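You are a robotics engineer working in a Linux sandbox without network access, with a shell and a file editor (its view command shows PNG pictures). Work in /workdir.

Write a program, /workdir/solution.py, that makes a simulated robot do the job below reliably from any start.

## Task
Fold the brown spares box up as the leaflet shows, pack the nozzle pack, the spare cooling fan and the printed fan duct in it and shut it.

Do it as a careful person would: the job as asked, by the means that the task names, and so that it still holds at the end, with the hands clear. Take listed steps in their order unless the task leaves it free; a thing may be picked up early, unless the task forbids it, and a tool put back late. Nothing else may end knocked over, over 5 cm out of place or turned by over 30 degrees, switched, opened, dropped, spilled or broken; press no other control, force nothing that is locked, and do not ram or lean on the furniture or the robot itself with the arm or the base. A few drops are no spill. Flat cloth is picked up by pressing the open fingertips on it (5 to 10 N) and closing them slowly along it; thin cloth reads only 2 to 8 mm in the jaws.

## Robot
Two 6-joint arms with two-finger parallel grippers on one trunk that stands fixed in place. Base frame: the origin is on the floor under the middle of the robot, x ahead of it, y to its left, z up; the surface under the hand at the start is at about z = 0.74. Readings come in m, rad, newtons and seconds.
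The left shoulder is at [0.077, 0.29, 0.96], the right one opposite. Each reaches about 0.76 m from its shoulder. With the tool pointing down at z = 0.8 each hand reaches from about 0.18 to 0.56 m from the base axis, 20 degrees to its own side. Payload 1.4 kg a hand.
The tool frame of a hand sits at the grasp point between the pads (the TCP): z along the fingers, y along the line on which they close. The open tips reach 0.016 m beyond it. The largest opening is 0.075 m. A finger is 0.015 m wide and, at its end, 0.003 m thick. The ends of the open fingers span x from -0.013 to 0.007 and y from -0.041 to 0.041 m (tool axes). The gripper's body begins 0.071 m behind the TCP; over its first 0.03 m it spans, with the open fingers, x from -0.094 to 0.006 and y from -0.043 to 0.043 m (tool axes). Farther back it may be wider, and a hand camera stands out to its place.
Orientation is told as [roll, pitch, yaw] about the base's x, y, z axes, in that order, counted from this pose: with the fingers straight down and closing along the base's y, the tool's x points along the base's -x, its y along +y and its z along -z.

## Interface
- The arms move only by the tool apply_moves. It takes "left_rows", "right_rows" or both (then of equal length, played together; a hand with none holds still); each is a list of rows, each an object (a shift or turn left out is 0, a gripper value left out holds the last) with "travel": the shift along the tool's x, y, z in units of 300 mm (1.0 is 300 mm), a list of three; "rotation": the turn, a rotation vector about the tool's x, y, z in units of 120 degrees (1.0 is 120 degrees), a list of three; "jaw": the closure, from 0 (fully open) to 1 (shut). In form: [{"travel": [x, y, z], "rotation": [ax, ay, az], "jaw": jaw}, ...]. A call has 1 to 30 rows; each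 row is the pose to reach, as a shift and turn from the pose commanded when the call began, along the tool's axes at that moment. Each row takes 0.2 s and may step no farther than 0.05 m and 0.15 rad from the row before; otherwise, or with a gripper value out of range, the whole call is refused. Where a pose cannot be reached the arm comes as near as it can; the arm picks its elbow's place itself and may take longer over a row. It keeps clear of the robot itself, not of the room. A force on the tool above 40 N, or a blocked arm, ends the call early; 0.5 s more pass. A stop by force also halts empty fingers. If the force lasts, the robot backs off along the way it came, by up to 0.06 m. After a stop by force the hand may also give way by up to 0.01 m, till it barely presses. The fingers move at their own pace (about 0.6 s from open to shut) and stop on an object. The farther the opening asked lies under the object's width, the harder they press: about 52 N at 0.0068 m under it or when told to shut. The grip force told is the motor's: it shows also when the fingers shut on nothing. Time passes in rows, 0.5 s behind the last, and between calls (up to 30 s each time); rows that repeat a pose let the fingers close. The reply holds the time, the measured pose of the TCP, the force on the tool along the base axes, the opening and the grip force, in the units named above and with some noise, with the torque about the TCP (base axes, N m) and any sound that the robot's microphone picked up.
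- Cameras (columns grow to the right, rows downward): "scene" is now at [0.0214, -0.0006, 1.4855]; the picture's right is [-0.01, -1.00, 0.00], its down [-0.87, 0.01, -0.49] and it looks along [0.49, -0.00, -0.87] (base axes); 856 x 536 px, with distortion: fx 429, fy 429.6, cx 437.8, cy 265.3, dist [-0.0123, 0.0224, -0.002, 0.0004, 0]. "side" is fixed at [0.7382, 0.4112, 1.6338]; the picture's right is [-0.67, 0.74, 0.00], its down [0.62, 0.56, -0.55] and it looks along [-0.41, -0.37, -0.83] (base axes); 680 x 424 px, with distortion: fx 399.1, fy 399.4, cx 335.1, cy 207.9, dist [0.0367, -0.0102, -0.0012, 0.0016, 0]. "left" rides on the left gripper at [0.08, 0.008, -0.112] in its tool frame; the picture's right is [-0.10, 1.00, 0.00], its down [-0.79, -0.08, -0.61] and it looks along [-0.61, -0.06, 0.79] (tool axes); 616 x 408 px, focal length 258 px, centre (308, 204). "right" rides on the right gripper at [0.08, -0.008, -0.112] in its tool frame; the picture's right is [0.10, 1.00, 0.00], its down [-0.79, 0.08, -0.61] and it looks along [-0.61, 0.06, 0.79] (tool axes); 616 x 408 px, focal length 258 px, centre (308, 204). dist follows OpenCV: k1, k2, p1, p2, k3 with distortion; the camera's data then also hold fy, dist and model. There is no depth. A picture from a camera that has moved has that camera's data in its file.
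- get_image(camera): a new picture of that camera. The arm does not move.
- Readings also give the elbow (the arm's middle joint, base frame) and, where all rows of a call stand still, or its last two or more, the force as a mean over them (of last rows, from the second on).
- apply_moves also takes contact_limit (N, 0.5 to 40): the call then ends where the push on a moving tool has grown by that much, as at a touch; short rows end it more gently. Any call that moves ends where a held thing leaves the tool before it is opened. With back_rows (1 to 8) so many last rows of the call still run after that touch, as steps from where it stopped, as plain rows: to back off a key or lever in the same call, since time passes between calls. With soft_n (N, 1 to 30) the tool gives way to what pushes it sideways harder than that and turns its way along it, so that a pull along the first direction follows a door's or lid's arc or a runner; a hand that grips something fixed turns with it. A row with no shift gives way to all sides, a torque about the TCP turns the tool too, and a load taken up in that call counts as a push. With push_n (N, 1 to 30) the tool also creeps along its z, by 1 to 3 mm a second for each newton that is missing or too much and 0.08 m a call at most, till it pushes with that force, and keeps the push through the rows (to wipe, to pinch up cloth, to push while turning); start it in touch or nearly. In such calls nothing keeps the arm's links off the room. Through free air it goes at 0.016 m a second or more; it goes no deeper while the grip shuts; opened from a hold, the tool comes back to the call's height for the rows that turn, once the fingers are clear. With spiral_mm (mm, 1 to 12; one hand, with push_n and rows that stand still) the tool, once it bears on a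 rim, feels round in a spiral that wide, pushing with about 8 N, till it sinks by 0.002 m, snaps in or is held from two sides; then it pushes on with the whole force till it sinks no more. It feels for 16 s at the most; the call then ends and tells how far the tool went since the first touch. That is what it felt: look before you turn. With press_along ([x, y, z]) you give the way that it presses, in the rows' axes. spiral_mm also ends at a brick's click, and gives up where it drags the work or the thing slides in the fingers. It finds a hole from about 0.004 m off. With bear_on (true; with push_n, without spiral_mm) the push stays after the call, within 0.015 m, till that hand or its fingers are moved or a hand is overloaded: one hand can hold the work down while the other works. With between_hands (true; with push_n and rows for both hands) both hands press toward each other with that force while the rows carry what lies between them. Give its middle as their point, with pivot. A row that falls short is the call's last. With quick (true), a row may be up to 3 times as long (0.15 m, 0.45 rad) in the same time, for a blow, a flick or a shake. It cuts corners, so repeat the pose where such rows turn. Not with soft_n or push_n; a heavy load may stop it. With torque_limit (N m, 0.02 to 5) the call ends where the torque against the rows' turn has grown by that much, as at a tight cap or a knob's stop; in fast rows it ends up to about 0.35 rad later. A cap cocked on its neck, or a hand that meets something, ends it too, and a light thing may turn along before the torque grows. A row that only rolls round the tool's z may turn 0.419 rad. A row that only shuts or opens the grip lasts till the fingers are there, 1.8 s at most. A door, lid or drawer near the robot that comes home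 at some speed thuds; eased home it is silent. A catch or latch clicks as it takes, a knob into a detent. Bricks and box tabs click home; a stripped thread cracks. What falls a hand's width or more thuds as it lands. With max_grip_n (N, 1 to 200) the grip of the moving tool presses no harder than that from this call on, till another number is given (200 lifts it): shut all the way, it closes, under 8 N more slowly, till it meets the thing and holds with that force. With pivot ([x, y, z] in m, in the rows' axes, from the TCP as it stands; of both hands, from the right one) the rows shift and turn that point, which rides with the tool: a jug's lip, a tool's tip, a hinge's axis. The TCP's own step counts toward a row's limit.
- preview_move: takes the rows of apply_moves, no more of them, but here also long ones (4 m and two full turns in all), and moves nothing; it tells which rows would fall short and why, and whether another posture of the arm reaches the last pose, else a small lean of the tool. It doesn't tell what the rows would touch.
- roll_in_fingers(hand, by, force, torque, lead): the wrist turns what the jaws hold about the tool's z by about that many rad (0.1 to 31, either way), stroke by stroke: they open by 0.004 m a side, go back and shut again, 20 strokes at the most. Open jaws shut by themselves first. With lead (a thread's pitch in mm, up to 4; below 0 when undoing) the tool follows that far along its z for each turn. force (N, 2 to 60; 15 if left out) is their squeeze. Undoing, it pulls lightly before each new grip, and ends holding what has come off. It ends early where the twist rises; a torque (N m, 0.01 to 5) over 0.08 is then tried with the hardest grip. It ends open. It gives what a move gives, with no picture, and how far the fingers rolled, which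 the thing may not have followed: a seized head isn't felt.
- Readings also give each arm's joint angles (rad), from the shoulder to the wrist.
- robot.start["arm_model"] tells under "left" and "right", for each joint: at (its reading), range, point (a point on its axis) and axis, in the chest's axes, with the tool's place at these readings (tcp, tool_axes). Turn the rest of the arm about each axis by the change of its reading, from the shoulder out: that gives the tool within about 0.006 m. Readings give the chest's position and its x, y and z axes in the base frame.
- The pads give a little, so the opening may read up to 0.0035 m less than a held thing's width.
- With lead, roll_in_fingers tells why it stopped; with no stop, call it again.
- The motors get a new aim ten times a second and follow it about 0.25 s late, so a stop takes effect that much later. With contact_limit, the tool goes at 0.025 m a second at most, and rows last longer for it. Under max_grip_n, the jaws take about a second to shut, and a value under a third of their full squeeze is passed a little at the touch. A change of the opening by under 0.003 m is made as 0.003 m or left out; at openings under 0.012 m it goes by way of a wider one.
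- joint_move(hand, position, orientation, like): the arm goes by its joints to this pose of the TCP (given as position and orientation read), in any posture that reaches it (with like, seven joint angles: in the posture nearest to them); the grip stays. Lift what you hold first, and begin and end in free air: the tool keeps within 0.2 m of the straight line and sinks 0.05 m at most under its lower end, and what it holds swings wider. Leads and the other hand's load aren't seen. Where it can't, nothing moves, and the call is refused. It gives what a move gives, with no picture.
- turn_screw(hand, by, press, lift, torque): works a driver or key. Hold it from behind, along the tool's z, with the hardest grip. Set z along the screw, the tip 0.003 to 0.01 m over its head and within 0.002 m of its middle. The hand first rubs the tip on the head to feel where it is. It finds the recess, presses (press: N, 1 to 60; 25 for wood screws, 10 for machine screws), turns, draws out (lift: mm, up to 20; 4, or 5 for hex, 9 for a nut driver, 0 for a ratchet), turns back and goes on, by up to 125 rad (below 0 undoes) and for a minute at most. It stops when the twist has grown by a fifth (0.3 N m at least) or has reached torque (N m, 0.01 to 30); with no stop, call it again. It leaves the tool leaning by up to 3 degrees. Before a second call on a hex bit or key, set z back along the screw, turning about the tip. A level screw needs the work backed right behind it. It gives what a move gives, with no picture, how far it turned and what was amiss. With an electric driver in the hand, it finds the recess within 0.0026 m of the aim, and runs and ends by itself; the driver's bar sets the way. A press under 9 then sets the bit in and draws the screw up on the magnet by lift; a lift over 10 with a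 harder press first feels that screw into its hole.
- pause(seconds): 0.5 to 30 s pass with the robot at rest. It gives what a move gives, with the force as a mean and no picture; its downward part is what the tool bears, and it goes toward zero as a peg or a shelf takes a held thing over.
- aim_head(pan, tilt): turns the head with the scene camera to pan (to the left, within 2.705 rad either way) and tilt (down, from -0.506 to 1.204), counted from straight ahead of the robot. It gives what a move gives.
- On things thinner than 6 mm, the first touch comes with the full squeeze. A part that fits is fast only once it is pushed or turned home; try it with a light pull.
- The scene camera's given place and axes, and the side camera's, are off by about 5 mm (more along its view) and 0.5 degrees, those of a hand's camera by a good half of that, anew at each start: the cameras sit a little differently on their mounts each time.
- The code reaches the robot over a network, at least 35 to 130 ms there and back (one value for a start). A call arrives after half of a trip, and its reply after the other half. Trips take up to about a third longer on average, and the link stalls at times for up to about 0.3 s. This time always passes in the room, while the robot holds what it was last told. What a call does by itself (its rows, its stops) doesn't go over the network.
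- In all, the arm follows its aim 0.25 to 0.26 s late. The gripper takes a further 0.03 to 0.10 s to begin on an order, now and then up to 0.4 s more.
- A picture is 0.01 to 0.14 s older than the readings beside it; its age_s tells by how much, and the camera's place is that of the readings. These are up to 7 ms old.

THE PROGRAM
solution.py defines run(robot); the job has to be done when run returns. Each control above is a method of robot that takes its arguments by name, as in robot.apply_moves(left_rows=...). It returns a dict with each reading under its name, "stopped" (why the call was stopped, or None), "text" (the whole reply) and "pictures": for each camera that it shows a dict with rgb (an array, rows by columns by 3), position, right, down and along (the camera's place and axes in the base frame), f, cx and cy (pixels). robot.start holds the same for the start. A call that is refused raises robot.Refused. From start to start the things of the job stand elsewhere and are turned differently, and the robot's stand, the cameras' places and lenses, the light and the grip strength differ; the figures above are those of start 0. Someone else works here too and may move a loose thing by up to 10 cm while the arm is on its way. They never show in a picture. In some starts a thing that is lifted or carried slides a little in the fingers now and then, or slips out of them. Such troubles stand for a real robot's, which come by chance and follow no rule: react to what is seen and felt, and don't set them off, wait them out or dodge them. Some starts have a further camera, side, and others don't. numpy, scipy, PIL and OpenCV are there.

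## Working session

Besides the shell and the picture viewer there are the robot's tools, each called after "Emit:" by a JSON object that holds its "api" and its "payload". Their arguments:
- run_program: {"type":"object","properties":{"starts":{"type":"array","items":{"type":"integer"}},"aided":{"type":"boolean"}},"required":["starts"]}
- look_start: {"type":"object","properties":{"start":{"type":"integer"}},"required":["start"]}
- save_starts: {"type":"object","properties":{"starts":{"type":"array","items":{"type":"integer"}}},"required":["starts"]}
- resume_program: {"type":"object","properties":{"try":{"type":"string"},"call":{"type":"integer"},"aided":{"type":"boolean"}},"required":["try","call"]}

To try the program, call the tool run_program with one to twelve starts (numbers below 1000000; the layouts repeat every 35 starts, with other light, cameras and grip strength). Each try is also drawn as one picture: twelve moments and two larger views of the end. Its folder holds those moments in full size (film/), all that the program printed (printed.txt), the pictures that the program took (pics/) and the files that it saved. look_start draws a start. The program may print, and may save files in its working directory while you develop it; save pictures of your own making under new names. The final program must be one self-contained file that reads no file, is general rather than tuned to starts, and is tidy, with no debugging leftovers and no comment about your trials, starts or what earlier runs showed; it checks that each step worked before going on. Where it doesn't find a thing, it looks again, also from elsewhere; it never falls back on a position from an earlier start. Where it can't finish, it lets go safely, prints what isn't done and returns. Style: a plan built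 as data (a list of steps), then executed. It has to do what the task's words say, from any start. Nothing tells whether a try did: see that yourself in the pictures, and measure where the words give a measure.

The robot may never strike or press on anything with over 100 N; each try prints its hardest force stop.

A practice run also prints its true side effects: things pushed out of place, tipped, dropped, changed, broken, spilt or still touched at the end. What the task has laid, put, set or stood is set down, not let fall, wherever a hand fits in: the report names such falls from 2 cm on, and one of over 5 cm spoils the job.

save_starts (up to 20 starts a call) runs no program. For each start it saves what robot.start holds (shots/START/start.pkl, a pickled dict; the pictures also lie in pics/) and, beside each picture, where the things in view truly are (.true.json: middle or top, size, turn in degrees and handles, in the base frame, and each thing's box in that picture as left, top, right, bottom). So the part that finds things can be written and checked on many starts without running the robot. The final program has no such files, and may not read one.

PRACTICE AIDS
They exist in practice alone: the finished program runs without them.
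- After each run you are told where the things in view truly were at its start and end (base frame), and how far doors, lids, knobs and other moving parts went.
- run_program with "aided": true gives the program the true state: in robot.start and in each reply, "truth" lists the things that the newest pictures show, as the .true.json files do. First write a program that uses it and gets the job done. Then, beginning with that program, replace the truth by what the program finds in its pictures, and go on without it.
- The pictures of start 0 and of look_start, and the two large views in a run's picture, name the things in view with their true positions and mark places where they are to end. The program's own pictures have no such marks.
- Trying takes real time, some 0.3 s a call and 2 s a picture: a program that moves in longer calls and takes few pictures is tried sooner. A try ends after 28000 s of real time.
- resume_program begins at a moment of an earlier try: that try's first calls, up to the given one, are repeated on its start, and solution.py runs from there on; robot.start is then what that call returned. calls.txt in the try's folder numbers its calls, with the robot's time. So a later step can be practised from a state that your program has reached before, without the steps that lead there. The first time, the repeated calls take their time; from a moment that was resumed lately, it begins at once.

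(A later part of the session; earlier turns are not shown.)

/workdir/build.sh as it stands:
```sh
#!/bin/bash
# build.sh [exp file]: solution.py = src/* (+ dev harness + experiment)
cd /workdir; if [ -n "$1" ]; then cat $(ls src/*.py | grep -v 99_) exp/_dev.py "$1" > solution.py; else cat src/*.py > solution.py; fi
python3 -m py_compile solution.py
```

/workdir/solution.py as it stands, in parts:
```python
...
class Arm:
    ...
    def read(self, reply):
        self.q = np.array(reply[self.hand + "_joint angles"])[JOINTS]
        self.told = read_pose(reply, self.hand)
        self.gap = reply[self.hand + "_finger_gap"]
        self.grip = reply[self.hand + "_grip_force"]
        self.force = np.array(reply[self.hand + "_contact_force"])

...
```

```bash
cd /workdir && cat src/90_plan.py src/99_run.py
```

```text
# ---------------------------------------------------------------- the job

class Job(Packer):

    def raise_side(self, hand, name):
        if self.box[name] < 25:
            self.lay_box(hand, *self.lane)
        self.raise_panel(hand, name, 49.2, 89, 84, beyond=6, places=(0, 20, -20))

    def crease_inner_wall(self, enough=47):
        self.raise_panel("left", "inner", 46.8, 54, enough, (3, 41), 0, places=(0, -15, 15, -30, 30))

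    def curl_inner_wall(self):
        for _ in range(4):
            self.crease_inner_wall(44)
            if self.box["inner"] > 85:
                return
            self.pinch("left", "inner", 46.8, 170, [53], range(-20, 21, 5), 30)
            self.gauge("left", "inner", 32, 93)
        if self.box["inner"] <= 85:
            raise Setback("the inner wall does not curl")

    def raise_front_wall(self, enough=47):
        for _ in range(6):
            start = self.box["front"]
            if start > enough:
                return
            inset = np.interp(start, (0, 26, 33), (12, 16, 22))
            peak = self.pinch("left", "front", 56, 89, [inset], (-20, -25, -15, -30), 50)
            self.belief.expect(6, top=self.box["top"], inner=self.box["inner"])
            self.gauge("left", "front", start, rest_angle(peak))
        if self.box["front"] <= enough:
            raise Setback("the front wall does not stay up")

    def rolled(self):
        return self.box["front"] > 84 and "click" in self.heard

    def lock_roll(self):
        if not self.rolled():
            self.raise_front_wall(42)
            self.pin("left", [(0, 100, 1.4), (0, 150, 1.4), (-40, 150, 1.4)], 10, (15, 0))
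            self.heard = ""
            self.staple("right")
            self.press_ridge("left")
            self.park("right")
            self.view()
            self.belief.loosen(0.006, 2)
            self.look("left", self.guesses(ROLL_CHOICES))
        if not self.rolled():
            raise Setback("the tabs are not in their slots")
        self.belief.lock("front", "top", "inner", "sideL", "sideR", "fearL", "fearR")

    def card_outside(self, camera):
        """The area (m2) over which card shows beyond the outline of the shut box."""
        view = TopView(camera, self.box.at(0, 0, 50), (0.125, 0.11), 0.001, self.room.hides)
        covered = self.box.folded(**SHUT).cast(camera.p, view.points.reshape(-1, 3))[0] >= 0
        covered = view.around(covered.reshape(view.seen.shape), 0.004)
        beneath = camera.p + (view.points - camera.p) * (camera.p[2] - TABLE) / (camera.p - view.middle)[2]
        plain = (block_distance(beneath, *self.room.blocks["board"]) > 0.025) & (beneath[..., 0] > self.table_edge)
        return (view.seen & view.shows_card() & plain & ~covered).sum() * view.pitch ** 2

    def shut_lid(self):
        if self.box["back"] + self.box["lid"] < 165:
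            self.sweep("left", 66)
            self.tuck_flap("right")
        self.park("left")
        self.view("right")
        self.belief.loosen(0.008, 3)
        outside = self.card_outside(self.look("right", self.guesses([SHUT])))
        log('  outside',round(outside*1e6),fm([self.box['back'],self.box['lid']]))
        if outside > 0.0003:
            self.belief.unsettle("back", "lid")
            raise Setback("the lid is not shut with its wings and flap inside")
        self.park()

    def let_go(self):
        """Take both hands off the work and out of the way; a spare in the fingers stays there."""
        for hand in HANDS:
            here = self.here(hand)
            gap = 0.0 if self.carrying and hand == "right" else min(here.gap + 0.015, OPEN)
            free = here.changed(0.003 * Z, gap=gap)
            with suppress(Setback):
                self.follow(0.004, HOLD, **{hand: [free] * 3 + [free.changed(-0.04 * free.R[:, 2]), above(free, 0.07)]
                                            if here.tip[2] < TABLE + 0.2 else free})
        self.park()
        if self.arms["right"].gap < 0.012:
            self.carrying = None

    def recover(self, nearer):
        """Let go, find everything anew and put the box back in its lane, or a little nearer than that."""
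        self.let_go()
        self.refind_box()
        self.search("leaflet or the board", self.find_surroundings)
        for name in SPARES:
            if name in self.stowed:
                self.note_spare(name, self.box.at(*self.stowed[name][0]), self.box.yaw + self.stowed[name][1])
            elif not (self.carrying and self.carrying[0] == name):
                self.search(name, partial(self.find_spare, name, reach=0.45))
        if self.lane and self.box["lid"] < 50:
            astray = abs(self.box.yaw) > 12 or (abs(self.box_course()[-1].p - self.box.p) > (0.02, 0.04, 1)).any()
            if nearer and not astray:
                self.lane = np.subtract(self.lane, (0.008, 0.012, 0))
                self.slide_box("left", self.box_course())
            if nearer or astray:
                self.lay_box("left", *self.lane)
                self.park("left")

    def give_up(self):
        with suppress(Setback, self.robot.Refused):
            if self.carrying:
                self.set_spare_down("right", partial(self.halts, "right"))
        with suppress(Setback, self.robot.Refused):
            self.let_go()


PLAN = [
    ("find the things", Job.survey),
    ("gauge the left arm", Job.calibrate, "left"),
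    ("look again", Job.survey),
    ("raise one side", Job.raise_handle, "left"),
    ("lay the box ready", Job.lay_box, "left", 0.108, 0.41, 0.21),
    ("clear the way", Job.park, "left"),
    ("gauge the right arm", Job.calibrate, "right"),
    ("raise the near side", Job.raise_side, "left", "sideL"),
    ("raise the far side", Job.raise_side, "left", "sideR"),
    ("crease the inner wall", Job.crease_inner_wall),
    ("draw the box near", Job.lay_box, "left", 0.075, 0.41, 0.21),
    *[("fold an ear in", Job.fold_ear, "left", ear) for ear in ("fearL", "fearR", "bearR", "bearL")],
    ("curl the inner wall", Job.curl_inner_wall),
    ("raise the front wall", Job.raise_front_wall),
    ("lay the box between the arms", Job.lay_box, "left", 0.105, 0.405, 0.14),
    ("roll the front wall over till its tabs click", Job.lock_roll),
    ("crease the flap", Job.raise_panel, "left", "flap", 39.8, 55, 49),
    *[("fold a wing in", partial(Job.raise_panel, beyond=3, places=(0, 10, -10)), "left", wing, 40.5, 95, 90)
      for wing in ("wingL", "wingR")],
    ("lift the lid", Job.lift_lid, "left"),
    ("stand the back wall up", Job.stand_lid, "left"),
    ("clear the way", Job.park, "left"),
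    *[("pack the " + name, Job.pack, "right", name) for name in BERTHS],
    ("shut the lid", Job.shut_lid),
]


def carry_out(job, label, action, *arguments):
    """Take one step of the plan, starting anew from a fresh look after a setback; returns whether it worked."""
    setbacks = []
    while len(setbacks) < 6:
        try:
            if setbacks:
                job.recover(nearer=isinstance(setbacks[-1], OutOfReach))
            action(job, *arguments)
            return True
        except (Setback, job.robot.Refused) as setback:
            print(f"{label}: {setback}")
            setbacks.append(setback)
            setback_log(job,setback)
    return False


def run(robot):
    job = Job(robot)
    for done, step in enumerate(PLAN):
        if not carry_out(job, *step):
            job.give_up()
            print("Not done: " + "; ".join(label for label, *_ in PLAN[done:]))
            return
    print("The box is folded, packed and shut.")
```

```bash
cd /workdir && ./build.sh exp/e8.py && cat exp/e8.py && python3 -c "import ast;ast.parse(open('solution.py').read())"
```

```text
run=runner(lambda rig:steps(rig))
```

Emit:
{"api": "run_program", "payload": {"starts": [118,115,122,123,124,126,127,129,130,131,132,133], "aided": true}}

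```text
start 118: the program ran to its end; ended at 1483 s after 496 calls; force stops 1, the hardest at 40 N; side effects: none; picture: runs/097_start118/film.png
truly, at the start (base frame, m): brown spares box middle [0.393, 0.241, 0.741], turned -25.0 degrees; nozzle pack middle [0.499, -0.198, 0.758], turned 173.0 degrees; brown spares box inside top [0.393, 0.242, 0.743], turned -25.0 degrees; spare cooling fan middle [0.521, -0.029, 0.759], turned 173.0 degrees; printed fan duct middle [0.51, -0.113, 0.759], turned 173.0 degrees; brown spares box front wall middle [0.353, 0.156, 0.741], turned to -0.0 degrees (shut 90.0, open 0.0); brown spares box wall top middle [0.341, 0.131, 0.741], turned to -0.0 degrees (shut 90.0, open 0.0); brown spares box inner wall middle [0.33, 0.106, 0.741], turned to 0.0 degrees (shut 90.0, open 0.0); brown spares box left front ear middle [0.252, 0.202, 0.741], turned to -0.0 degrees (shut 90.0, open 0.0); brown spares box right front ear middle [0.453, 0.108, 0.741], turned to -0.0 degrees (shut 90.0, open 0.0); brown spares box left side middle [0.292, 0.288, 0.741], turned to -0.0 degrees (shut 90.0, open 0.0); brown spares box right side middle [0.493, 0.194, 0.741], turned to -0.0 degrees (shut 90.0, open 0.0); brown spares box back wall middle [0.432, 0.326, 0.741], turned to -0.0 degrees (shut 90.0, open 0.0); brown spares box left back ear middle [0.332, 0.372, 0.741], turned to 0.0 degrees (shut 90.0, open 0.0); brown spares box right back ear middle [0.533, 0.278, 0.741], turned to 0.0 degrees (shut 90.0, open 0.0); brown spares box lid middle [0.47, 0.406, 0.741], turned to -0.0 degrees (shut 90.0, open 0.0)
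truly, at the end (base frame, m): brown spares box middle [0.403, 0.147, 0.741], turned 0.0 degrees; nozzle pack middle [0.4, 0.121, 0.752], turned -179.0 degrees; brown spares box inside top [0.403, 0.149, 0.743], turned 0.0 degrees; brown spares box left back ear middle [0.344, 0.213, 0.766], turned to 89.5 degrees (shut 90.0, open 0.0); brown spares box back wall middle [0.403, 0.217, 0.766], turned to 87.7 degrees (shut 90.0, open 0.0); brown spares box right back ear middle [0.462, 0.213, 0.766], turned to 89.5 degrees (shut 90.0, open 0.0); brown spares box lid middle [0.403, 0.154, 0.787], turned to 95.3 degrees (shut 90.0, open 0.0); brown spares box left lid wing middle [0.324, 0.152, 0.769], turned to 98.5 degrees (shut 90.0, open 0.0); brown spares box left side middle [0.316, 0.147, 0.766], turned to 89.8 degrees (shut 90.0, open 0.0); brown spares box right lid wing middle [0.482, 0.152, 0.769], turned to 99.7 degrees (shut 90.0, open 0.0); brown spares box right side middle [0.49, 0.147, 0.766], turned to 89.8 degrees (shut 90.0, open 0.0)
truly, parts that move: brown spares box front wall turns from 90 (shut) to 0 (open) degrees: -0 at the start, -0.2 to 90.7 on the way, 89.4 at the end; brown spares box wall top turns from 90 (shut) to 0 (open) degrees: -0 at the start, -0.2 to 93.8 on the way, 91.8 at the end; brown spares box inner wall turns from 90 (shut) to 0 (open) degrees: 0 at the start, 0 to 154.8 on the way, 87.4 at the end; brown spares box left front ear turns from 90 (shut) to 0 (open) degrees: -0 at the start, -36.4 to 154.2 on the way, 89.6 at the end; brown spares box right front ear turns from 90 (shut) to 0 (open) degrees: -0 at the start, -25.5 to 154.2 on the way, 89.6 at the end; brown spares box left side turns from 90 (shut) to 0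 (open) degrees: -0 at the start, -0 to 150.5 on the way, 89.8 at the end; brown spares box right side turns from 90 (shut) to 0 (open) degrees: -0 at the start, -0 to 147.1 on the way, 89.8 at the end; brown spares box back wall turns from 90 (shut) to 0 (open) degrees: -0 at the start, -1.5 to 90.6 on the way, 87.7 at the end

start 115: the program ran to its end; ended at 1761 s after 580 calls; force stops 0; side effects: none; picture: runs/097_start115/film.png
truly, at the start (base frame, m): brown spares box middle [0.447, 0.241, 0.741], turned 3.0 degrees; nozzle pack middle [0.376, -0.058, 0.758], turned 1.0 degrees; brown spares box inside top [0.447, 0.242, 0.743], turned 3.0 degrees; spare cooling fan middle [0.381, -0.228, 0.759], turned 1.0 degrees; printed fan duct middle [0.378, -0.143, 0.759], turned 1.0 degrees; spares order board middle [0.379, -0.148, 0.744], turned 1.0 degrees; brown spares box left front ear middle [0.342, 0.139, 0.741], turned to -0.0 degrees (shut 90.0, open 0.0); brown spares box left side middle [0.336, 0.234, 0.741], turned to -0.0 degrees (shut 90.0, open 0.0); brown spares box front wall middle [0.452, 0.147, 0.741], turned to -0.0 degrees (shut 90.0, open 0.0); brown spares box wall top middle [0.454, 0.119, 0.741], turned to -0.0 degrees (shut 90.0, open 0.0); brown spares box left back ear middle [0.33, 0.327, 0.741], turned to 0.0 degrees (shut 90.0, open 0.0); brown spares box inner wall middle [0.456, 0.092, 0.741], turned to 0.0 degrees (shut 90.0, open 0.0); brown spares box back wall middle [0.441, 0.334, 0.741], turned to -0.0 degrees (shut 90.0, open 0.0); brown spares box left lid wing middle [0.335, 0.42, 0.741], turned to 0.0 degrees (shut 90.0, open 0.0); brown spares box right front ear middle [0.563, 0.153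, 0.741], turned to -0.0 degrees (shut 90.0, open 0.0); brown spares box right side middle [0.558, 0.247, 0.741], turned to -0.0 degrees (shut 90.0, open 0.0)
truly, at the end (base frame, m): brown spares box middle [0.408, 0.141, 0.741], turned 0.0 degrees; nozzle pack middle [0.409, 0.111, 0.752], turned 0.0 degrees; brown spares box inside top [0.408, 0.142, 0.743], turned 0.0 degrees; spare cooling fan middle [0.441, 0.171, 0.753], turned 90.0 degrees; printed fan duct middle [0.379, 0.17, 0.753], turned 90.0 degrees; brown spares box left back ear middle [0.349, 0.206, 0.766], turned to 90.2 degrees (shut 90.0, open 0.0); brown spares box back wall middle [0.408, 0.211, 0.766], turned to 87.6 degrees (shut 90.0, open 0.0); brown spares box right back ear middle [0.467, 0.206, 0.766], turned to 90.0 degrees (shut 90.0, open 0.0); brown spares box left lid wing middle [0.329, 0.145, 0.77], turned to 98.1 degrees (shut 90.0, open 0.0); brown spares box lid middle [0.408, 0.148, 0.789], turned to 94.0 degrees (shut 90.0, open 0.0); brown spares box left side middle [0.321, 0.141, 0.766], turned to 89.7 degrees (shut 90.0, open 0.0); spares order board middle [0.377, -0.147, 0.744], turned 2.0 degrees; brown spares box right lid wing middle [0.487, 0.145, 0.77], turned to 100.9 degrees (shut 90.0, open 0.0)
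truly, parts that move: brown spares box left front ear turns from 90 (shut) to 0 (open) degrees: -0 at the start, -22.4 to 154.1 on the way, 89.6 at the end; brown spares box left side turns from 90 (shut) to 0 (open) degrees: -0 at the start, -0 to 144.1 on the way, 89.7 at the end; brown spares box front wall turns from 90 (shut) to 0 (open) degrees: -0 at the start, -2.6 to 90.7 on the way, 89.4 at the end; brown spares box wall top turns from 90 (shut) to 0 (open) degrees: -0 at the start, -2.9 to 93.8 on the way, 91.9 at the end; brown spares box left back ear turns from 90 (shut) to 0 (open) degrees: 0 at the start, -22.3 to 154.5 on the way, 90.2 at the end; brown spares box inner wall turns from 90 (shut) to 0 (open) degrees: 0 at the start, 0 to 154.8 on the way, 87.3 at the end; brown spares box back wall turns from 90 (shut) to 0 (open) degrees: -0 at the start, -1.6 to 90.6 on the way, 87.6 at the end; brown spares box left lid wing turns from 90 (shut) to 0 (open) degrees: 0 at the start, 0 to 165 on the way, 98.1 at the end
raise the front wall: the box is not as it was thought to be
raise the front wall: a move fell short
pack the nozzle pack: the fingers have missed the nozzle pack

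start 122: the program ran to its end; ended at 203 s after 84 calls; force stops 0; side effects: none; picture: runs/097_start122/film.png
truly, at the start (base frame, m): brown spares box middle [0.494, 0.134, 0.741], turned 25.0 degrees; nozzle pack middle [0.429, -0.167, 0.758], turned 25.0 degrees; brown spares box inside top [0.494, 0.136, 0.743], turned 25.0 degrees; spare cooling fan middle [0.5, -0.321, 0.759], turned 25.0 degrees; printed fan duct middle [0.464, -0.244, 0.759], turned 25.0 degrees; spares order board middle [0.466, -0.249, 0.744], turned 25.0 degrees; brown spares box left back ear middle [0.354, 0.172, 0.741], turned to 0.0 degrees (shut 90.0, open 0.0); brown spares box left side middle [0.394, 0.087, 0.741], turned to -0.0 degrees (shut 90.0, open 0.0); brown spares box left front ear middle [0.434, 0.001, 0.741], turned to -0.0 degrees (shut 90.0, open 0.0); brown spares box left lid wing middle [0.325, 0.26, 0.741], turned to 0.0 degrees (shut 90.0, open 0.0); brown spares box back wall middle [0.455, 0.219, 0.741], turned to -0.0 degrees (shut 90.0, open 0.0); brown spares box inner wall middle [0.557, -0.001, 0.741], turned to 0.0 degrees (shut 90.0, open 0.0); brown spares box lid middle [0.417, 0.299, 0.741], turned to -0.0 degrees (shut 90.0, open 0.0); brown spares box wall top middle [0.546, 0.024, 0.741], turned to -0.0 degrees (shut 90.0, open 0.0); brown spares box front wall middle [0.534, 0.049, 0.741], turned to -0.0 degrees (shut 90.0, open 0.0); brown spares box lid flap middle [0.382, 0.375, 0.741], turned to 0.0 degrees (shut 90.0, open 0.0)
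truly, at the end (base frame, m): brown spares box middle [0.407, 0.21, 0.742], turned 1.0 degrees; nozzle pack middle [0.429, -0.167, 0.758], turned 25.0 degrees; brown spares box inside top [0.407, 0.212, 0.743], turned 1.0 degrees; spare cooling fan middle [0.5, -0.321, 0.759], turned 25.0 degrees; printed fan duct middle [0.464, -0.244, 0.759], turned 25.0 degrees; brown spares box left lid wing middle [0.303, 0.393, 0.742], turned to 0.0 degrees (shut 90.0, open 0.0); brown spares box lid flap middle [0.402, 0.476, 0.742], turned to 0.0 degrees (shut 90.0, open 0.0); brown spares box left front ear middle [0.297, 0.113, 0.742], turned to 0.1 degrees (shut 90.0, open 0.0); brown spares box lid middle [0.404, 0.392, 0.742], turned to 0.0 degrees (shut 90.0, open 0.0); brown spares box inner wall middle [0.409, 0.061, 0.742], turned to -0.0 degrees (shut 90.0, open 0.0); brown spares box wall top middle [0.409, 0.088, 0.742], turned to -0.0 degrees (shut 90.0, open 0.0); brown spares box front wall middle [0.408, 0.116, 0.742], turned to 0.1 degrees (shut 90.0, open 0.0); brown spares box left back ear middle [0.294, 0.301, 0.742], turned to 0.3 degrees (shut 90.0, open 0.0); brown spares box left side middle [0.295, 0.208, 0.742], turned to 0.0 degrees (shut 90.0, open 0.0); brown spares box back wall middle [0.405, 0.304, 0.742], turned to -0.0 degrees (shut 90.0, open 0.0); brown spares box right front ear middle [0.499, 0.116, 0.766], turned to -0.6 degrees (shut 90.0, open 0.0)
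truly, parts that move: brown spares box left back ear turns from 90 (shut) to 0 (open) degrees: 0 at the start, 0 to 0.3 on the way, 0.3 at the end; brown spares box left side turns from 90 (shut) to 0 (open) degrees: -0 at the start, -0 to -0 on the way, 0 at the end; brown spares box left front ear turns from 90 (shut) to 0 (open) degrees: -0 at the start, -0 to 0.1 on the way, 0.1 at the end; brown spares box left lid wing turns from 90 (shut) to 0 (open) degrees: 0 at the start, 0 to 0 on the way, 0 at the end; brown spares box back wall turns from 90 (shut) to 0 (open) degrees: -0 at the start, -0 to -0 on the way, -0 at the end; brown spares box inner wall turns from 90 (shut) to 0 (open) degrees: 0 at the start, 0 to 0 on the way, -0 at the end; brown spares box lid turns from 90 (shut) to 0 (open) degrees: -0 at the start, -0 to -0 on the way, 0 at the end; brown spares box wall top turns from 90 (shut) to 0 (open) degrees: -0 at the start, -0 to -0 on the way, -0 at the end
gauge the right arm: the right arm does not reach
gauge the right arm: the right arm does not reach
gauge the right arm: the right arm does not reach
gauge the right arm: the right arm does not reach
gauge the right arm: the right arm does not reach
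gauge the right arm: the right arm does not reach

start 123: the program ran to its end; ended at 1463 s after 476 calls; force stops 0; side effects: none; picture: runs/097_start123/film.png
truly, at the start (base frame, m): brown spares box middle [0.442, 0.288, 0.741], turned 171.0 degrees; nozzle pack middle [0.515, -0.105, 0.758], turned -94.0 degrees; brown spares box inside top [0.442, 0.287, 0.743], turned 171.0 degrees; spare cooling fan middle [0.346, -0.092, 0.759], turned -94.0 degrees; printed fan duct middle [0.43, -0.099, 0.759], turned -94.0 degrees; brown spares box right back ear middle [0.318, 0.214, 0.741], turned to 0.0 degrees (shut 90.0, open 0.0); brown spares box right lid wing middle [0.314, 0.121, 0.741], turned to 0.0 degrees (shut 90.0, open 0.0); brown spares box right side middle [0.332, 0.306, 0.741], turned to -0.0 degrees (shut 90.0, open 0.0); brown spares box back wall middle [0.427, 0.196, 0.741], turned to -0.0 degrees (shut 90.0, open 0.0); brown spares box lid middle [0.413, 0.108, 0.741], turned to 0.0 degrees (shut 90.0, open 0.0); brown spares box lid flap middle [0.4, 0.025, 0.741], turned to 0.0 degrees (shut 90.0, open 0.0); brown spares box right front ear middle [0.347, 0.399, 0.741], turned to -0.0 degrees (shut 90.0, open 0.0); brown spares box left lid wing middle [0.512, 0.09, 0.741], turned to 0.0 degrees (shut 90.0, open 0.0); brown spares box left back ear middle [0.537, 0.179, 0.741], turned to 0.0 degrees (shut 90.0, open 0.0); brown spares box front wall middle [0.456, 0.381, 0.741], turned to -0.0 degrees (shut 90.0, open 0.0); brown spares box left side middle [0.552, 0.271, 0.741], turned to -0.0 degrees (shut 90.0, open 0.0)
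truly, at the end (base frame, m): brown spares box middle [0.408, 0.146, 0.741], turned 0.0 degrees; nozzle pack middle [0.405, 0.117, 0.752], turned 1.0 degrees; brown spares box inside top [0.408, 0.147, 0.743], turned 0.0 degrees; spare cooling fan middle [0.441, 0.164, 0.753], turned -90.0 degrees; printed fan duct middle [0.379, 0.184, 0.753], turned -88.0 degrees; brown spares box left back ear middle [0.349, 0.211, 0.766], turned to 89.4 degrees (shut 90.0, open 0.0); brown spares box back wall middle [0.408, 0.216, 0.766], turned to 87.5 degrees (shut 90.0, open 0.0); brown spares box right back ear middle [0.467, 0.212, 0.766], turned to 89.4 degrees (shut 90.0, open 0.0); brown spares box left lid wing middle [0.329, 0.149, 0.771], turned to 99.9 degrees (shut 90.0, open 0.0); brown spares box lid middle [0.408, 0.153, 0.789], turned to 93.4 degrees (shut 90.0, open 0.0); brown spares box left side middle [0.322, 0.145, 0.766], turned to 89.8 degrees (shut 90.0, open 0.0); brown spares box right lid wing middle [0.487, 0.15, 0.771], turned to 100.4 degrees (shut 90.0, open 0.0)
truly, parts that move: brown spares box right back ear turns from 90 (shut) to 0 (open) degrees: 0 at the start, -22.6 to 154.4 on the way, 89.4 at the end; brown spares box right lid wing turns from 90 (shut) to 0 (open) degrees: 0 at the start, 0 to 169.3 on the way, 100.4 at the end; brown spares box right side turns from 90 (shut) to 0 (open) degrees: -0 at the start, -0 to 146.1 on the way, 89.8 at the end; brown spares box back wall turns from 90 (shut) to 0 (open) degrees: -0 at the start, -1.6 to 90.6 on the way, 87.5 at the end; brown spares box lid turns from 90 (shut) to 0 (open) degrees: 0 at the start, 0 to 95 on the way, 93.4 at the end; brown spares box lid flap turns from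 90 (shut) to 0 (open) degrees: 0 at the start, 0 to 114.8 on the way, 86.3 at the end; brown spares box right front ear turns from 90 (shut) to 0 (open) degrees: -0 at the start, -22.2 to 153.8 on the way, 89.6 at the end; brown spares box left lid wing turns from 90 (shut) to 0 (open) degrees: 0 at the start, 0 to 168.4 on the way, 99.9 at the end

start 124: the program ran to its end; ended at 1659 s after 537 calls; force stops 0; side effects: none; picture: runs/097_start124/film.png
truly, at the start (base frame, m): brown spares box middle [0.53, 0.062, 0.741], turned 38.0 degrees; nozzle pack middle [0.605, -0.226, 0.758], turned -73.0 degrees; brown spares box inside top [0.529, 0.064, 0.743], turned 38.0 degrees; spare cooling fan middle [0.442, -0.275, 0.759], turned -73.0 degrees; printed fan duct middle [0.523, -0.25, 0.759], turned -73.0 degrees; brown spares box left lid wing middle [0.337, 0.146, 0.741], turned to 0.0 degrees (shut 90.0, open 0.0); brown spares box left back ear middle [0.385, 0.067, 0.741], turned to 0.0 degrees (shut 90.0, open 0.0); brown spares box lid middle [0.417, 0.206, 0.741], turned to -0.0 degrees (shut 90.0, open 0.0); brown spares box back wall middle [0.472, 0.136, 0.741], turned to -0.0 degrees (shut 90.0, open 0.0); brown spares box left side middle [0.443, -0.006, 0.741], turned to 0.0 degrees (shut 90.0, open 0.0); brown spares box lid flap middle [0.366, 0.272, 0.741], turned to 0.0 degrees (shut 90.0, open 0.0); brown spares box right lid wing middle [0.495, 0.27, 0.741], turned to 0.0 degrees (shut 90.0, open 0.0); brown spares box left front ear middle [0.501, -0.081, 0.741], turned to -0.0 degrees (shut 90.0, open 0.0); spares order board middle [0.518, -0.252, 0.744], turned -73.0 degrees; brown spares box right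 back ear middle [0.56, 0.204, 0.741], turned to 0.0 degrees (shut 90.0, open 0.0); brown spares box front wall middle [0.588, -0.011, 0.741], turned to -0.0 degrees (shut 90.0, open 0.0)
truly, at the end (base frame, m): brown spares box middle [0.444, 0.124, 0.741], turned 3.0 degrees; nozzle pack middle [0.444, 0.098, 0.752], turned 4.0 degrees; brown spares box inside top [0.444, 0.126, 0.743], turned 3.0 degrees; spare cooling fan middle [0.473, 0.162, 0.753], turned 3.0 degrees; printed fan duct middle [0.413, 0.164, 0.753], turned 91.0 degrees; brown spares box left back ear middle [0.382, 0.187, 0.766], turned to 89.6 degrees (shut 90.0, open 0.0); brown spares box back wall middle [0.441, 0.194, 0.766], turned to 87.5 degrees (shut 90.0, open 0.0); spares order board middle [0.518, -0.252, 0.744], turned -73.0 degrees; brown spares box right back ear middle [0.5, 0.192, 0.766], turned to 89.5 degrees (shut 90.0, open 0.0); brown spares box left lid wing middle [0.365, 0.125, 0.772], turned to 99.5 degrees (shut 90.0, open 0.0); brown spares box lid middle [0.443, 0.131, 0.79], turned to 93.0 degrees (shut 90.0, open 0.0); brown spares box left side middle [0.357, 0.12, 0.766], turned to 89.8 degrees (shut 90.0, open 0.0)
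truly, parts that move: brown spares box left lid wing turns from 90 (shut) to 0 (open) degrees: 0 at the start, 0 to 167.4 on the way, 99.5 at the end; brown spares box left back ear turns from 90 (shut) to 0 (open) degrees: 0 at the start, -20.3 to 153.7 on the way, 89.6 at the end; brown spares box lid turns from 90 (shut) to 0 (open) degrees: -0 at the start, -0.1 to 94.9 on the way, 93 at the end; brown spares box back wall turns from 90 (shut) to 0 (open) degrees: -0 at the start, -0.3 to 90.6 on the way, 87.5 at the end; brown spares box left side turns from 90 (shut) to 0 (open) degrees: 0 at the start, 0 to 145 on the way, 89.8 at the end; brown spares box lid flap turns from 90 (shut) to 0 (open) degrees: 0 at the start, 0 to 115.4 on the way, 86.6 at the end; brown spares box right lid wing turns from 90 (shut) to 0 (open) degrees: 0 at the start, 0 to 168.9 on the way, 100.5 at the end; brown spares box left front ear turns from 90 (shut) to 0 (open) degrees: -0 at the start, -20 to 147.9 on the way, 89.6 at the end

start 126: the program ran to its end; ended at 1434 s after 469 calls; force stops 0; side effects: none; picture: runs/097_start126/film.png
truly, at the start (base frame, m): brown spares box middle [0.391, 0.098, 0.741], turned -22.0 degrees; nozzle pack middle [0.469, -0.228, 0.758], turned 69.0 degrees; brown spares box inside top [0.392, 0.099, 0.743], turned -22.0 degrees; spare cooling fan middle [0.628, -0.288, 0.759], turned 69.0 degrees; printed fan duct middle [0.549, -0.258, 0.759], turned 69.0 degrees; brown spares box left front ear middle [0.253, 0.051, 0.741], turned to -0.0 degrees (shut 90.0, open 0.0); brown spares box left side middle [0.288, 0.139, 0.741], turned to -0.0 degrees (shut 90.0, open 0.0); brown spares box front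 wall middle [0.356, 0.011, 0.741], turned to -0.0 degrees (shut 90.0, open 0.0); brown spares box wall top middle [0.346, -0.015, 0.741], turned to -0.0 degrees (shut 90.0, open 0.0); brown spares box inner wall middle [0.336, -0.041, 0.741], turned to 0.0 degrees (shut 90.0, open 0.0); brown spares box left back ear middle [0.323, 0.226, 0.741], turned to 0.0 degrees (shut 90.0, open 0.0); brown spares box right front ear middle [0.459, -0.032, 0.741], turned to -0.0 degrees (shut 90.0, open 0.0); brown spares box back wall middle [0.426, 0.185, 0.741], turned to -0.0 degrees (shut 90.0, open 0.0); brown spares box right side middle [0.494, 0.056, 0.741], turned to -0.0 degrees (shut 90.0, open 0.0); brown spares box left lid wing middle [0.367, 0.307, 0.741], turned to 0.0 degrees (shut 90.0, open 0.0); brown spares box right back ear middle [0.529, 0.143, 0.741], turned to 0.0 degrees (shut 90.0, open 0.0)
truly, at the end (base frame, m): brown spares box middle [0.411, 0.139, 0.741], turned -3.0 degrees; nozzle pack middle [0.409, 0.117, 0.752], turned 178.0 degrees; brown spares box inside top [0.411, 0.141, 0.743], turned -3.0 degrees; spare cooling fan middle [0.445, 0.176, 0.753], turned 176.0 degrees; printed fan duct middle [0.381, 0.181, 0.753], turned 179.0 degrees; brown spares box left back ear middle [0.355, 0.208, 0.766], turned to 89.4 degrees (shut 90.0, open 0.0); brown spares box back wall middle [0.414, 0.209, 0.766], turned to 87.6 degrees (shut 90.0, open 0.0); brown spares box right back ear middle [0.473, 0.202, 0.766], turned to 89.4 degrees (shut 90.0, open 0.0); brown spares box left lid wing middle [0.333, 0.147, 0.77], turned to 101.1 degrees (shut 90.0, open 0.0); spares order board middle [0.555, -0.26, 0.744], turned 69.0 degrees; brown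 spares box left side middle [0.324, 0.143, 0.766], turned to 89.8 degrees (shut 90.0, open 0.0); brown spares box lid middle [0.411, 0.146, 0.788], turned to 94.4 degrees (shut 90.0, open 0.0)
truly, parts that move: brown spares box left front ear turns from 90 (shut) to 0 (open) degrees: -0 at the start, -19.5 to 154 on the way, 89.6 at the end; brown spares box left side turns from 90 (shut) to 0 (open) degrees: -0 at the start, -0 to 142.9 on the way, 89.8 at the end; brown spares box front wall turns from 90 (shut) to 0 (open) degrees: -0 at the start, -0.2 to 91.3 on the way, 89.4 at the end; brown spares box wall top turns from 90 (shut) to 0 (open) degrees: -0 at the start, -0 to 94.3 on the way, 92.1 at the end; brown spares box inner wall turns from 90 (shut) to 0 (open) degrees: 0 at the start, 0 to 154.8 on the way, 87.1 at the end; brown spares box left back ear turns from 90 (shut) to 0 (open) degrees: 0 at the start, -19.5 to 154.2 on the way, 89.4 at the end; brown spares box right front ear turns from 90 (shut) to 0 (open) degrees: -0 at the start, -67.3 to 154.7 on the way, 89.6 at the end; brown spares box back wall turns from 90 (shut) to 0 (open) degrees: -0 at the start, -1.5 to 90.6 on the way, 87.6 at the end

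start 127: the program ran to its end; ended at 1405 s after 462 calls; force stops 0; side effects: none; picture: runs/097_start127/film.png
truly, at the start (base frame, m): brown spares box middle [0.457, 0.184, 0.741], turned 11.0 degrees; nozzle pack middle [0.7, -0.148, 0.758], turned -119.0 degrees; brown spares box inside top [0.457, 0.186, 0.743], turned 11.0 degrees; spare cooling fan middle [0.551, -0.067, 0.759], turned -119.0 degrees; printed fan duct middle [0.625, -0.108, 0.759], turned -119.0 degrees; brown spares box left side middle [0.348, 0.164, 0.741], turned to -0.0 degrees (shut 90.0, open 0.0); brown spares box left back ear middle [0.331, 0.256, 0.741], turned to 0.0 degrees (shut 90.0, open 0.0); brown spares box left front ear middle [0.365, 0.071, 0.741], turned to -0.0 degrees (shut 90.0, open 0.0); brown spares box back wall middle [0.44, 0.277, 0.741], turned to -0.0 degrees (shut 90.0, open 0.0); brown spares box front wall middle [0.474, 0.092, 0.741], turned to -0.0 degrees (shut 90.0, open 0.0); brown spares box left lid wing middle [0.325, 0.348, 0.741], turned to 0.0 degrees (shut 90.0, open 0.0); brown spares box wall top middle [0.479, 0.065, 0.741], turned to -0.0 degrees (shut 90.0, open 0.0); brown spares box lid middle [0.424, 0.364, 0.741], turned to -0.0 degrees (shut 90.0, open 0.0); brown spares box inner wall middle [0.485, 0.038, 0.741], turned to 0.0 degrees (shut 90.0, open 0.0); brown spares box right side middle [0.566, 0.205, 0.741], turned to -0.0 degrees (shut 90.0, open 0.0); brown spares box right back ear middle [0.549, 0.296, 0.741], turned to 0.0 degrees (shut 90.0, open 0.0)
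truly, at the end (base frame, m): brown spares box middle [0.397, 0.143, 0.741], turned 1.0 degrees; nozzle pack middle [0.4, 0.124, 0.752], turned 0.0 degrees; brown spares box inside top [0.397, 0.145, 0.743], turned 1.0 degrees; spare cooling fan middle [0.428, 0.181, 0.753], turned -1.0 degrees; printed fan duct middle [0.367, 0.181, 0.753], turned -89.0 degrees; brown spares box left back ear middle [0.337, 0.207, 0.766], turned to 89.9 degrees (shut 90.0, open 0.0); brown spares box back wall middle [0.396, 0.213, 0.766], turned to 87.7 degrees (shut 90.0, open 0.0); brown spares box right back ear middle [0.455, 0.21, 0.766], turned to 89.7 degrees (shut 90.0, open 0.0); brown spares box lid middle [0.397, 0.15, 0.787], turned to 95.3 degrees (shut 90.0, open 0.0); brown spares box left lid wing middle [0.318, 0.146, 0.769], turned to 97.8 degrees (shut 90.0, open 0.0); brown spares box left side middle [0.311, 0.141, 0.766], turned to 89.8 degrees (shut 90.0, open 0.0); brown spares box right lid wing middle [0.476, 0.15, 0.769], turned to 100.2 degrees (shut 90.0, open 0.0); brown spares box right side middle [0.484, 0.145, 0.766], turned to 89.8 degrees (shut 90.0, open 0.0)
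truly, parts that move: brown spares box left side turns from 90 (shut) to 0 (open) degrees: -0 at the start, -0 to 148.2 on the way, 89.8 at the end; brown spares box left back ear turns from 90 (shut) to 0 (open) degrees: 0 at the start, -27.8 to 154.1 on the way, 89.9 at the end; brown spares box left front ear turns from 90 (shut) to 0 (open) degrees: -0 at the start, -27.8 to 154.3 on the way, 89.6 at the end; brown spares box back wall turns from 90 (shut) to 0 (open) degrees: -0 at the start, -2.1 to 90.6 on the way, 87.7 at the end; brown spares box front wall turns from 90 (shut) to 0 (open) degrees: -0 at the start, -0.2 to 90.6 on the way, 89.4 at the end; brown spares box left lid wing turns from 90 (shut) to 0 (open) degrees: 0 at the start, 0 to 164.5 on the way, 97.8 at the end; brown spares box wall top turns from 90 (shut) to 0 (open) degrees: -0 at the start, -0.2 to 93.9 on the way, 91.5 at the end; brown spares box lid turns from 90 (shut) to 0 (open) degrees: -0 at the start, -0.1 to 95.4 on the way, 95.3 at the end

start 129: the program ran to its end; ended at 1613 s after 509 calls; force stops 0; side effects: none; picture: runs/097_start129/film.png
truly, at the start (base frame, m): brown spares box middle [0.508, 0.24, 0.741], turned -16.0 degrees; nozzle pack middle [0.499, -0.07, 0.758], turned 14.0 degrees; brown spares box inside top [0.508, 0.242, 0.743], turned -16.0 degrees; spare cooling fan middle [0.541, -0.235, 0.759], turned 14.0 degrees; printed fan duct middle [0.52, -0.152, 0.759], turned 14.0 degrees; brown spares box left front ear middle [0.375, 0.179, 0.741], turned to -0.0 degrees (shut 90.0, open 0.0); brown spares box left side middle [0.401, 0.27, 0.741], turned to -0.0 degrees (shut 90.0, open 0.0); brown spares box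 inner wall middle [0.467, 0.097, 0.741], turned to 0.0 degrees (shut 90.0, open 0.0); brown spares box wall top middle [0.475, 0.123, 0.741], turned to -0.0 degrees (shut 90.0, open 0.0); brown spares box front wall middle [0.482, 0.15, 0.741], turned to -0.0 degrees (shut 90.0, open 0.0); brown spares box left back ear middle [0.426, 0.36, 0.741], turned to 0.0 degrees (shut 90.0, open 0.0); brown spares box right front ear middle [0.589, 0.119, 0.741], turned to -0.0 degrees (shut 90.0, open 0.0); brown spares box back wall middle [0.533, 0.331, 0.741], turned to -0.0 degrees (shut 90.0, open 0.0); brown spares box right side middle [0.615, 0.21, 0.741], turned to -0.0 degrees (shut 90.0, open 0.0); spares order board middle [0.521, -0.157, 0.744], turned 14.0 degrees; brown spares box left lid wing middle [0.461, 0.446, 0.741], turned to 0.0 degrees (shut 90.0, open 0.0)
truly, at the end (base frame, m): brown spares box middle [0.446, 0.146, 0.741], turned -1.0 degrees; nozzle pack middle [0.446, 0.117, 0.752], turned -1.0 degrees; brown spares box inside top [0.446, 0.147, 0.743], turned -1.0 degrees; spare cooling fan middle [0.481, 0.176, 0.753], turned 91.0 degrees; printed fan duct middle [0.418, 0.186, 0.753], turned 179.0 degrees; brown spares box left back ear middle [0.388, 0.212, 0.766], turned to 89.7 degrees (shut 90.0, open 0.0); brown spares box back wall middle [0.447, 0.216, 0.766], turned to 87.7 degrees (shut 90.0, open 0.0); brown spares box left lid wing middle [0.367, 0.151, 0.769], turned to 98.3 degrees (shut 90.0, open 0.0); brown spares box right back ear middle [0.506, 0.211, 0.766], turned to 89.5 degrees (shut 90.0, open 0.0); brown spares box left side middle [0.36, 0.146, 0.766], turned to 89.8 degrees (shut 90.0, open 0.0); brown spares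 box lid middle [0.446, 0.153, 0.787], turned to 95.3 degrees (shut 90.0, open 0.0)
truly, parts that move: brown spares box left front ear turns from 90 (shut) to 0 (open) degrees: -0 at the start, -19.8 to 154.4 on the way, 89.6 at the end; brown spares box left side turns from 90 (shut) to 0 (open) degrees: -0 at the start, -0 to 144.9 on the way, 89.8 at the end; brown spares box inner wall turns from 90 (shut) to 0 (open) degrees: 0 at the start, 0 to 154.9 on the way, 87 at the end; brown spares box wall top turns from 90 (shut) to 0 (open) degrees: -0 at the start, -0 to 94.3 on the way, 92.2 at the end; brown spares box front wall turns from 90 (shut) to 0 (open) degrees: -0 at the start, -0.1 to 92.2 on the way, 89.4 at the end; brown spares box left back ear turns from 90 (shut) to 0 (open) degrees: 0 at the start, -20.1 to 154.1 on the way, 89.7 at the end; brown spares box right front ear turns from 90 (shut) to 0 (open) degrees: -0 at the start, -21.7 to 154.3 on the way, 89.6 at the end; brown spares box back wall turns from 90 (shut) to 0 (open) degrees: -0 at the start, -0.9 to 90.6 on the way, 87.7 at the end

start 130: the program ran to its end; ended at 1417 s after 463 calls; force stops 0; side effects: none; picture: runs/097_start130/film.png
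truly, at the start (base frame, m): brown spares box middle [0.459, 0.149, 0.741], turned 28.0 degrees; nozzle pack middle [0.705, -0.222, 0.758], turned -93.0 degrees; brown spares box inside top [0.459, 0.15, 0.743], turned 28.0 degrees; spare cooling fan middle [0.535, -0.211, 0.759], turned -93.0 degrees; printed fan duct middle [0.62, -0.217, 0.759], turned -93.0 degrees; brown spares box left side middle [0.361, 0.097, 0.741], turned to 0.0 degrees (shut 90.0, open 0.0); brown spares box left back ear middle [0.318, 0.18, 0.741], turned to 0.0 degrees (shut 90.0, open 0.0); brown spares box left front ear middle [0.405, 0.013, 0.741], turned to -0.0 degrees (shut 90.0, open 0.0); brown spares box left lid wing middle [0.285, 0.266, 0.741], turned to 0.0 degrees (shut 90.0, open 0.0); brown spares box back wall middle [0.416, 0.232, 0.741], turned to -0.0 degrees (shut 90.0, open 0.0); brown spares box front wall middle [0.503, 0.065, 0.741], turned to -0.0 degrees (shut 90.0, open 0.0); brown spares box lid middle [0.375, 0.31, 0.741], turned to -0.0 degrees (shut 90.0, open 0.0); brown spares box wall top middle [0.516, 0.041, 0.741], turned to -0.0 degrees (shut 90.0, open 0.0); brown spares box inner wall middle [0.528, 0.016, 0.741], turned to -0.0 degrees (shut 90.0, open 0.0); brown spares box right side middle [0.558, 0.2, 0.741], turned to -0.0 degrees (shut 90.0, open 0.0); brown spares box right back ear middle [0.515, 0.283, 0.741], turned to 0.0 degrees (shut 90.0, open 0.0)
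truly, at the end (base frame, m): brown spares box middle [0.397, 0.136, 0.741], turned 1.0 degrees; nozzle pack middle [0.397, 0.102, 0.752], turned 1.0 degrees; brown spares box inside top [0.397, 0.138, 0.743], turned 1.0 degrees; spare cooling fan middle [0.429, 0.174, 0.753], turned -1.0 degrees; printed fan duct middle [0.366, 0.172, 0.753], turned 0.0 degrees; brown spares box left back ear middle [0.337, 0.201, 0.766], turned to 90.0 degrees (shut 90.0, open 0.0); brown spares box back wall middle [0.396, 0.206, 0.766], turned to 87.6 degrees (shut 90.0, open 0.0); brown spares box right back ear middle [0.455, 0.203, 0.766], turned to 89.9 degrees (shut 90.0, open 0.0); brown spares box lid middle [0.397, 0.143, 0.788], turned to 94.3 degrees (shut 90.0, open 0.0); brown spares box left lid wing middle [0.318, 0.14, 0.77], turned to 98.8 degrees (shut 90.0, open 0.0); brown spares box left side middle [0.31, 0.135, 0.766], turned to 89.8 degrees (shut 90.0, open 0.0); brown spares box right lid wing middle [0.475, 0.142, 0.77], turned to 100.5 degrees (shut 90.0, open 0.0); brown spares box right side middle [0.483, 0.137, 0.766], turned to 89.8 degrees (shut 90.0, open 0.0)
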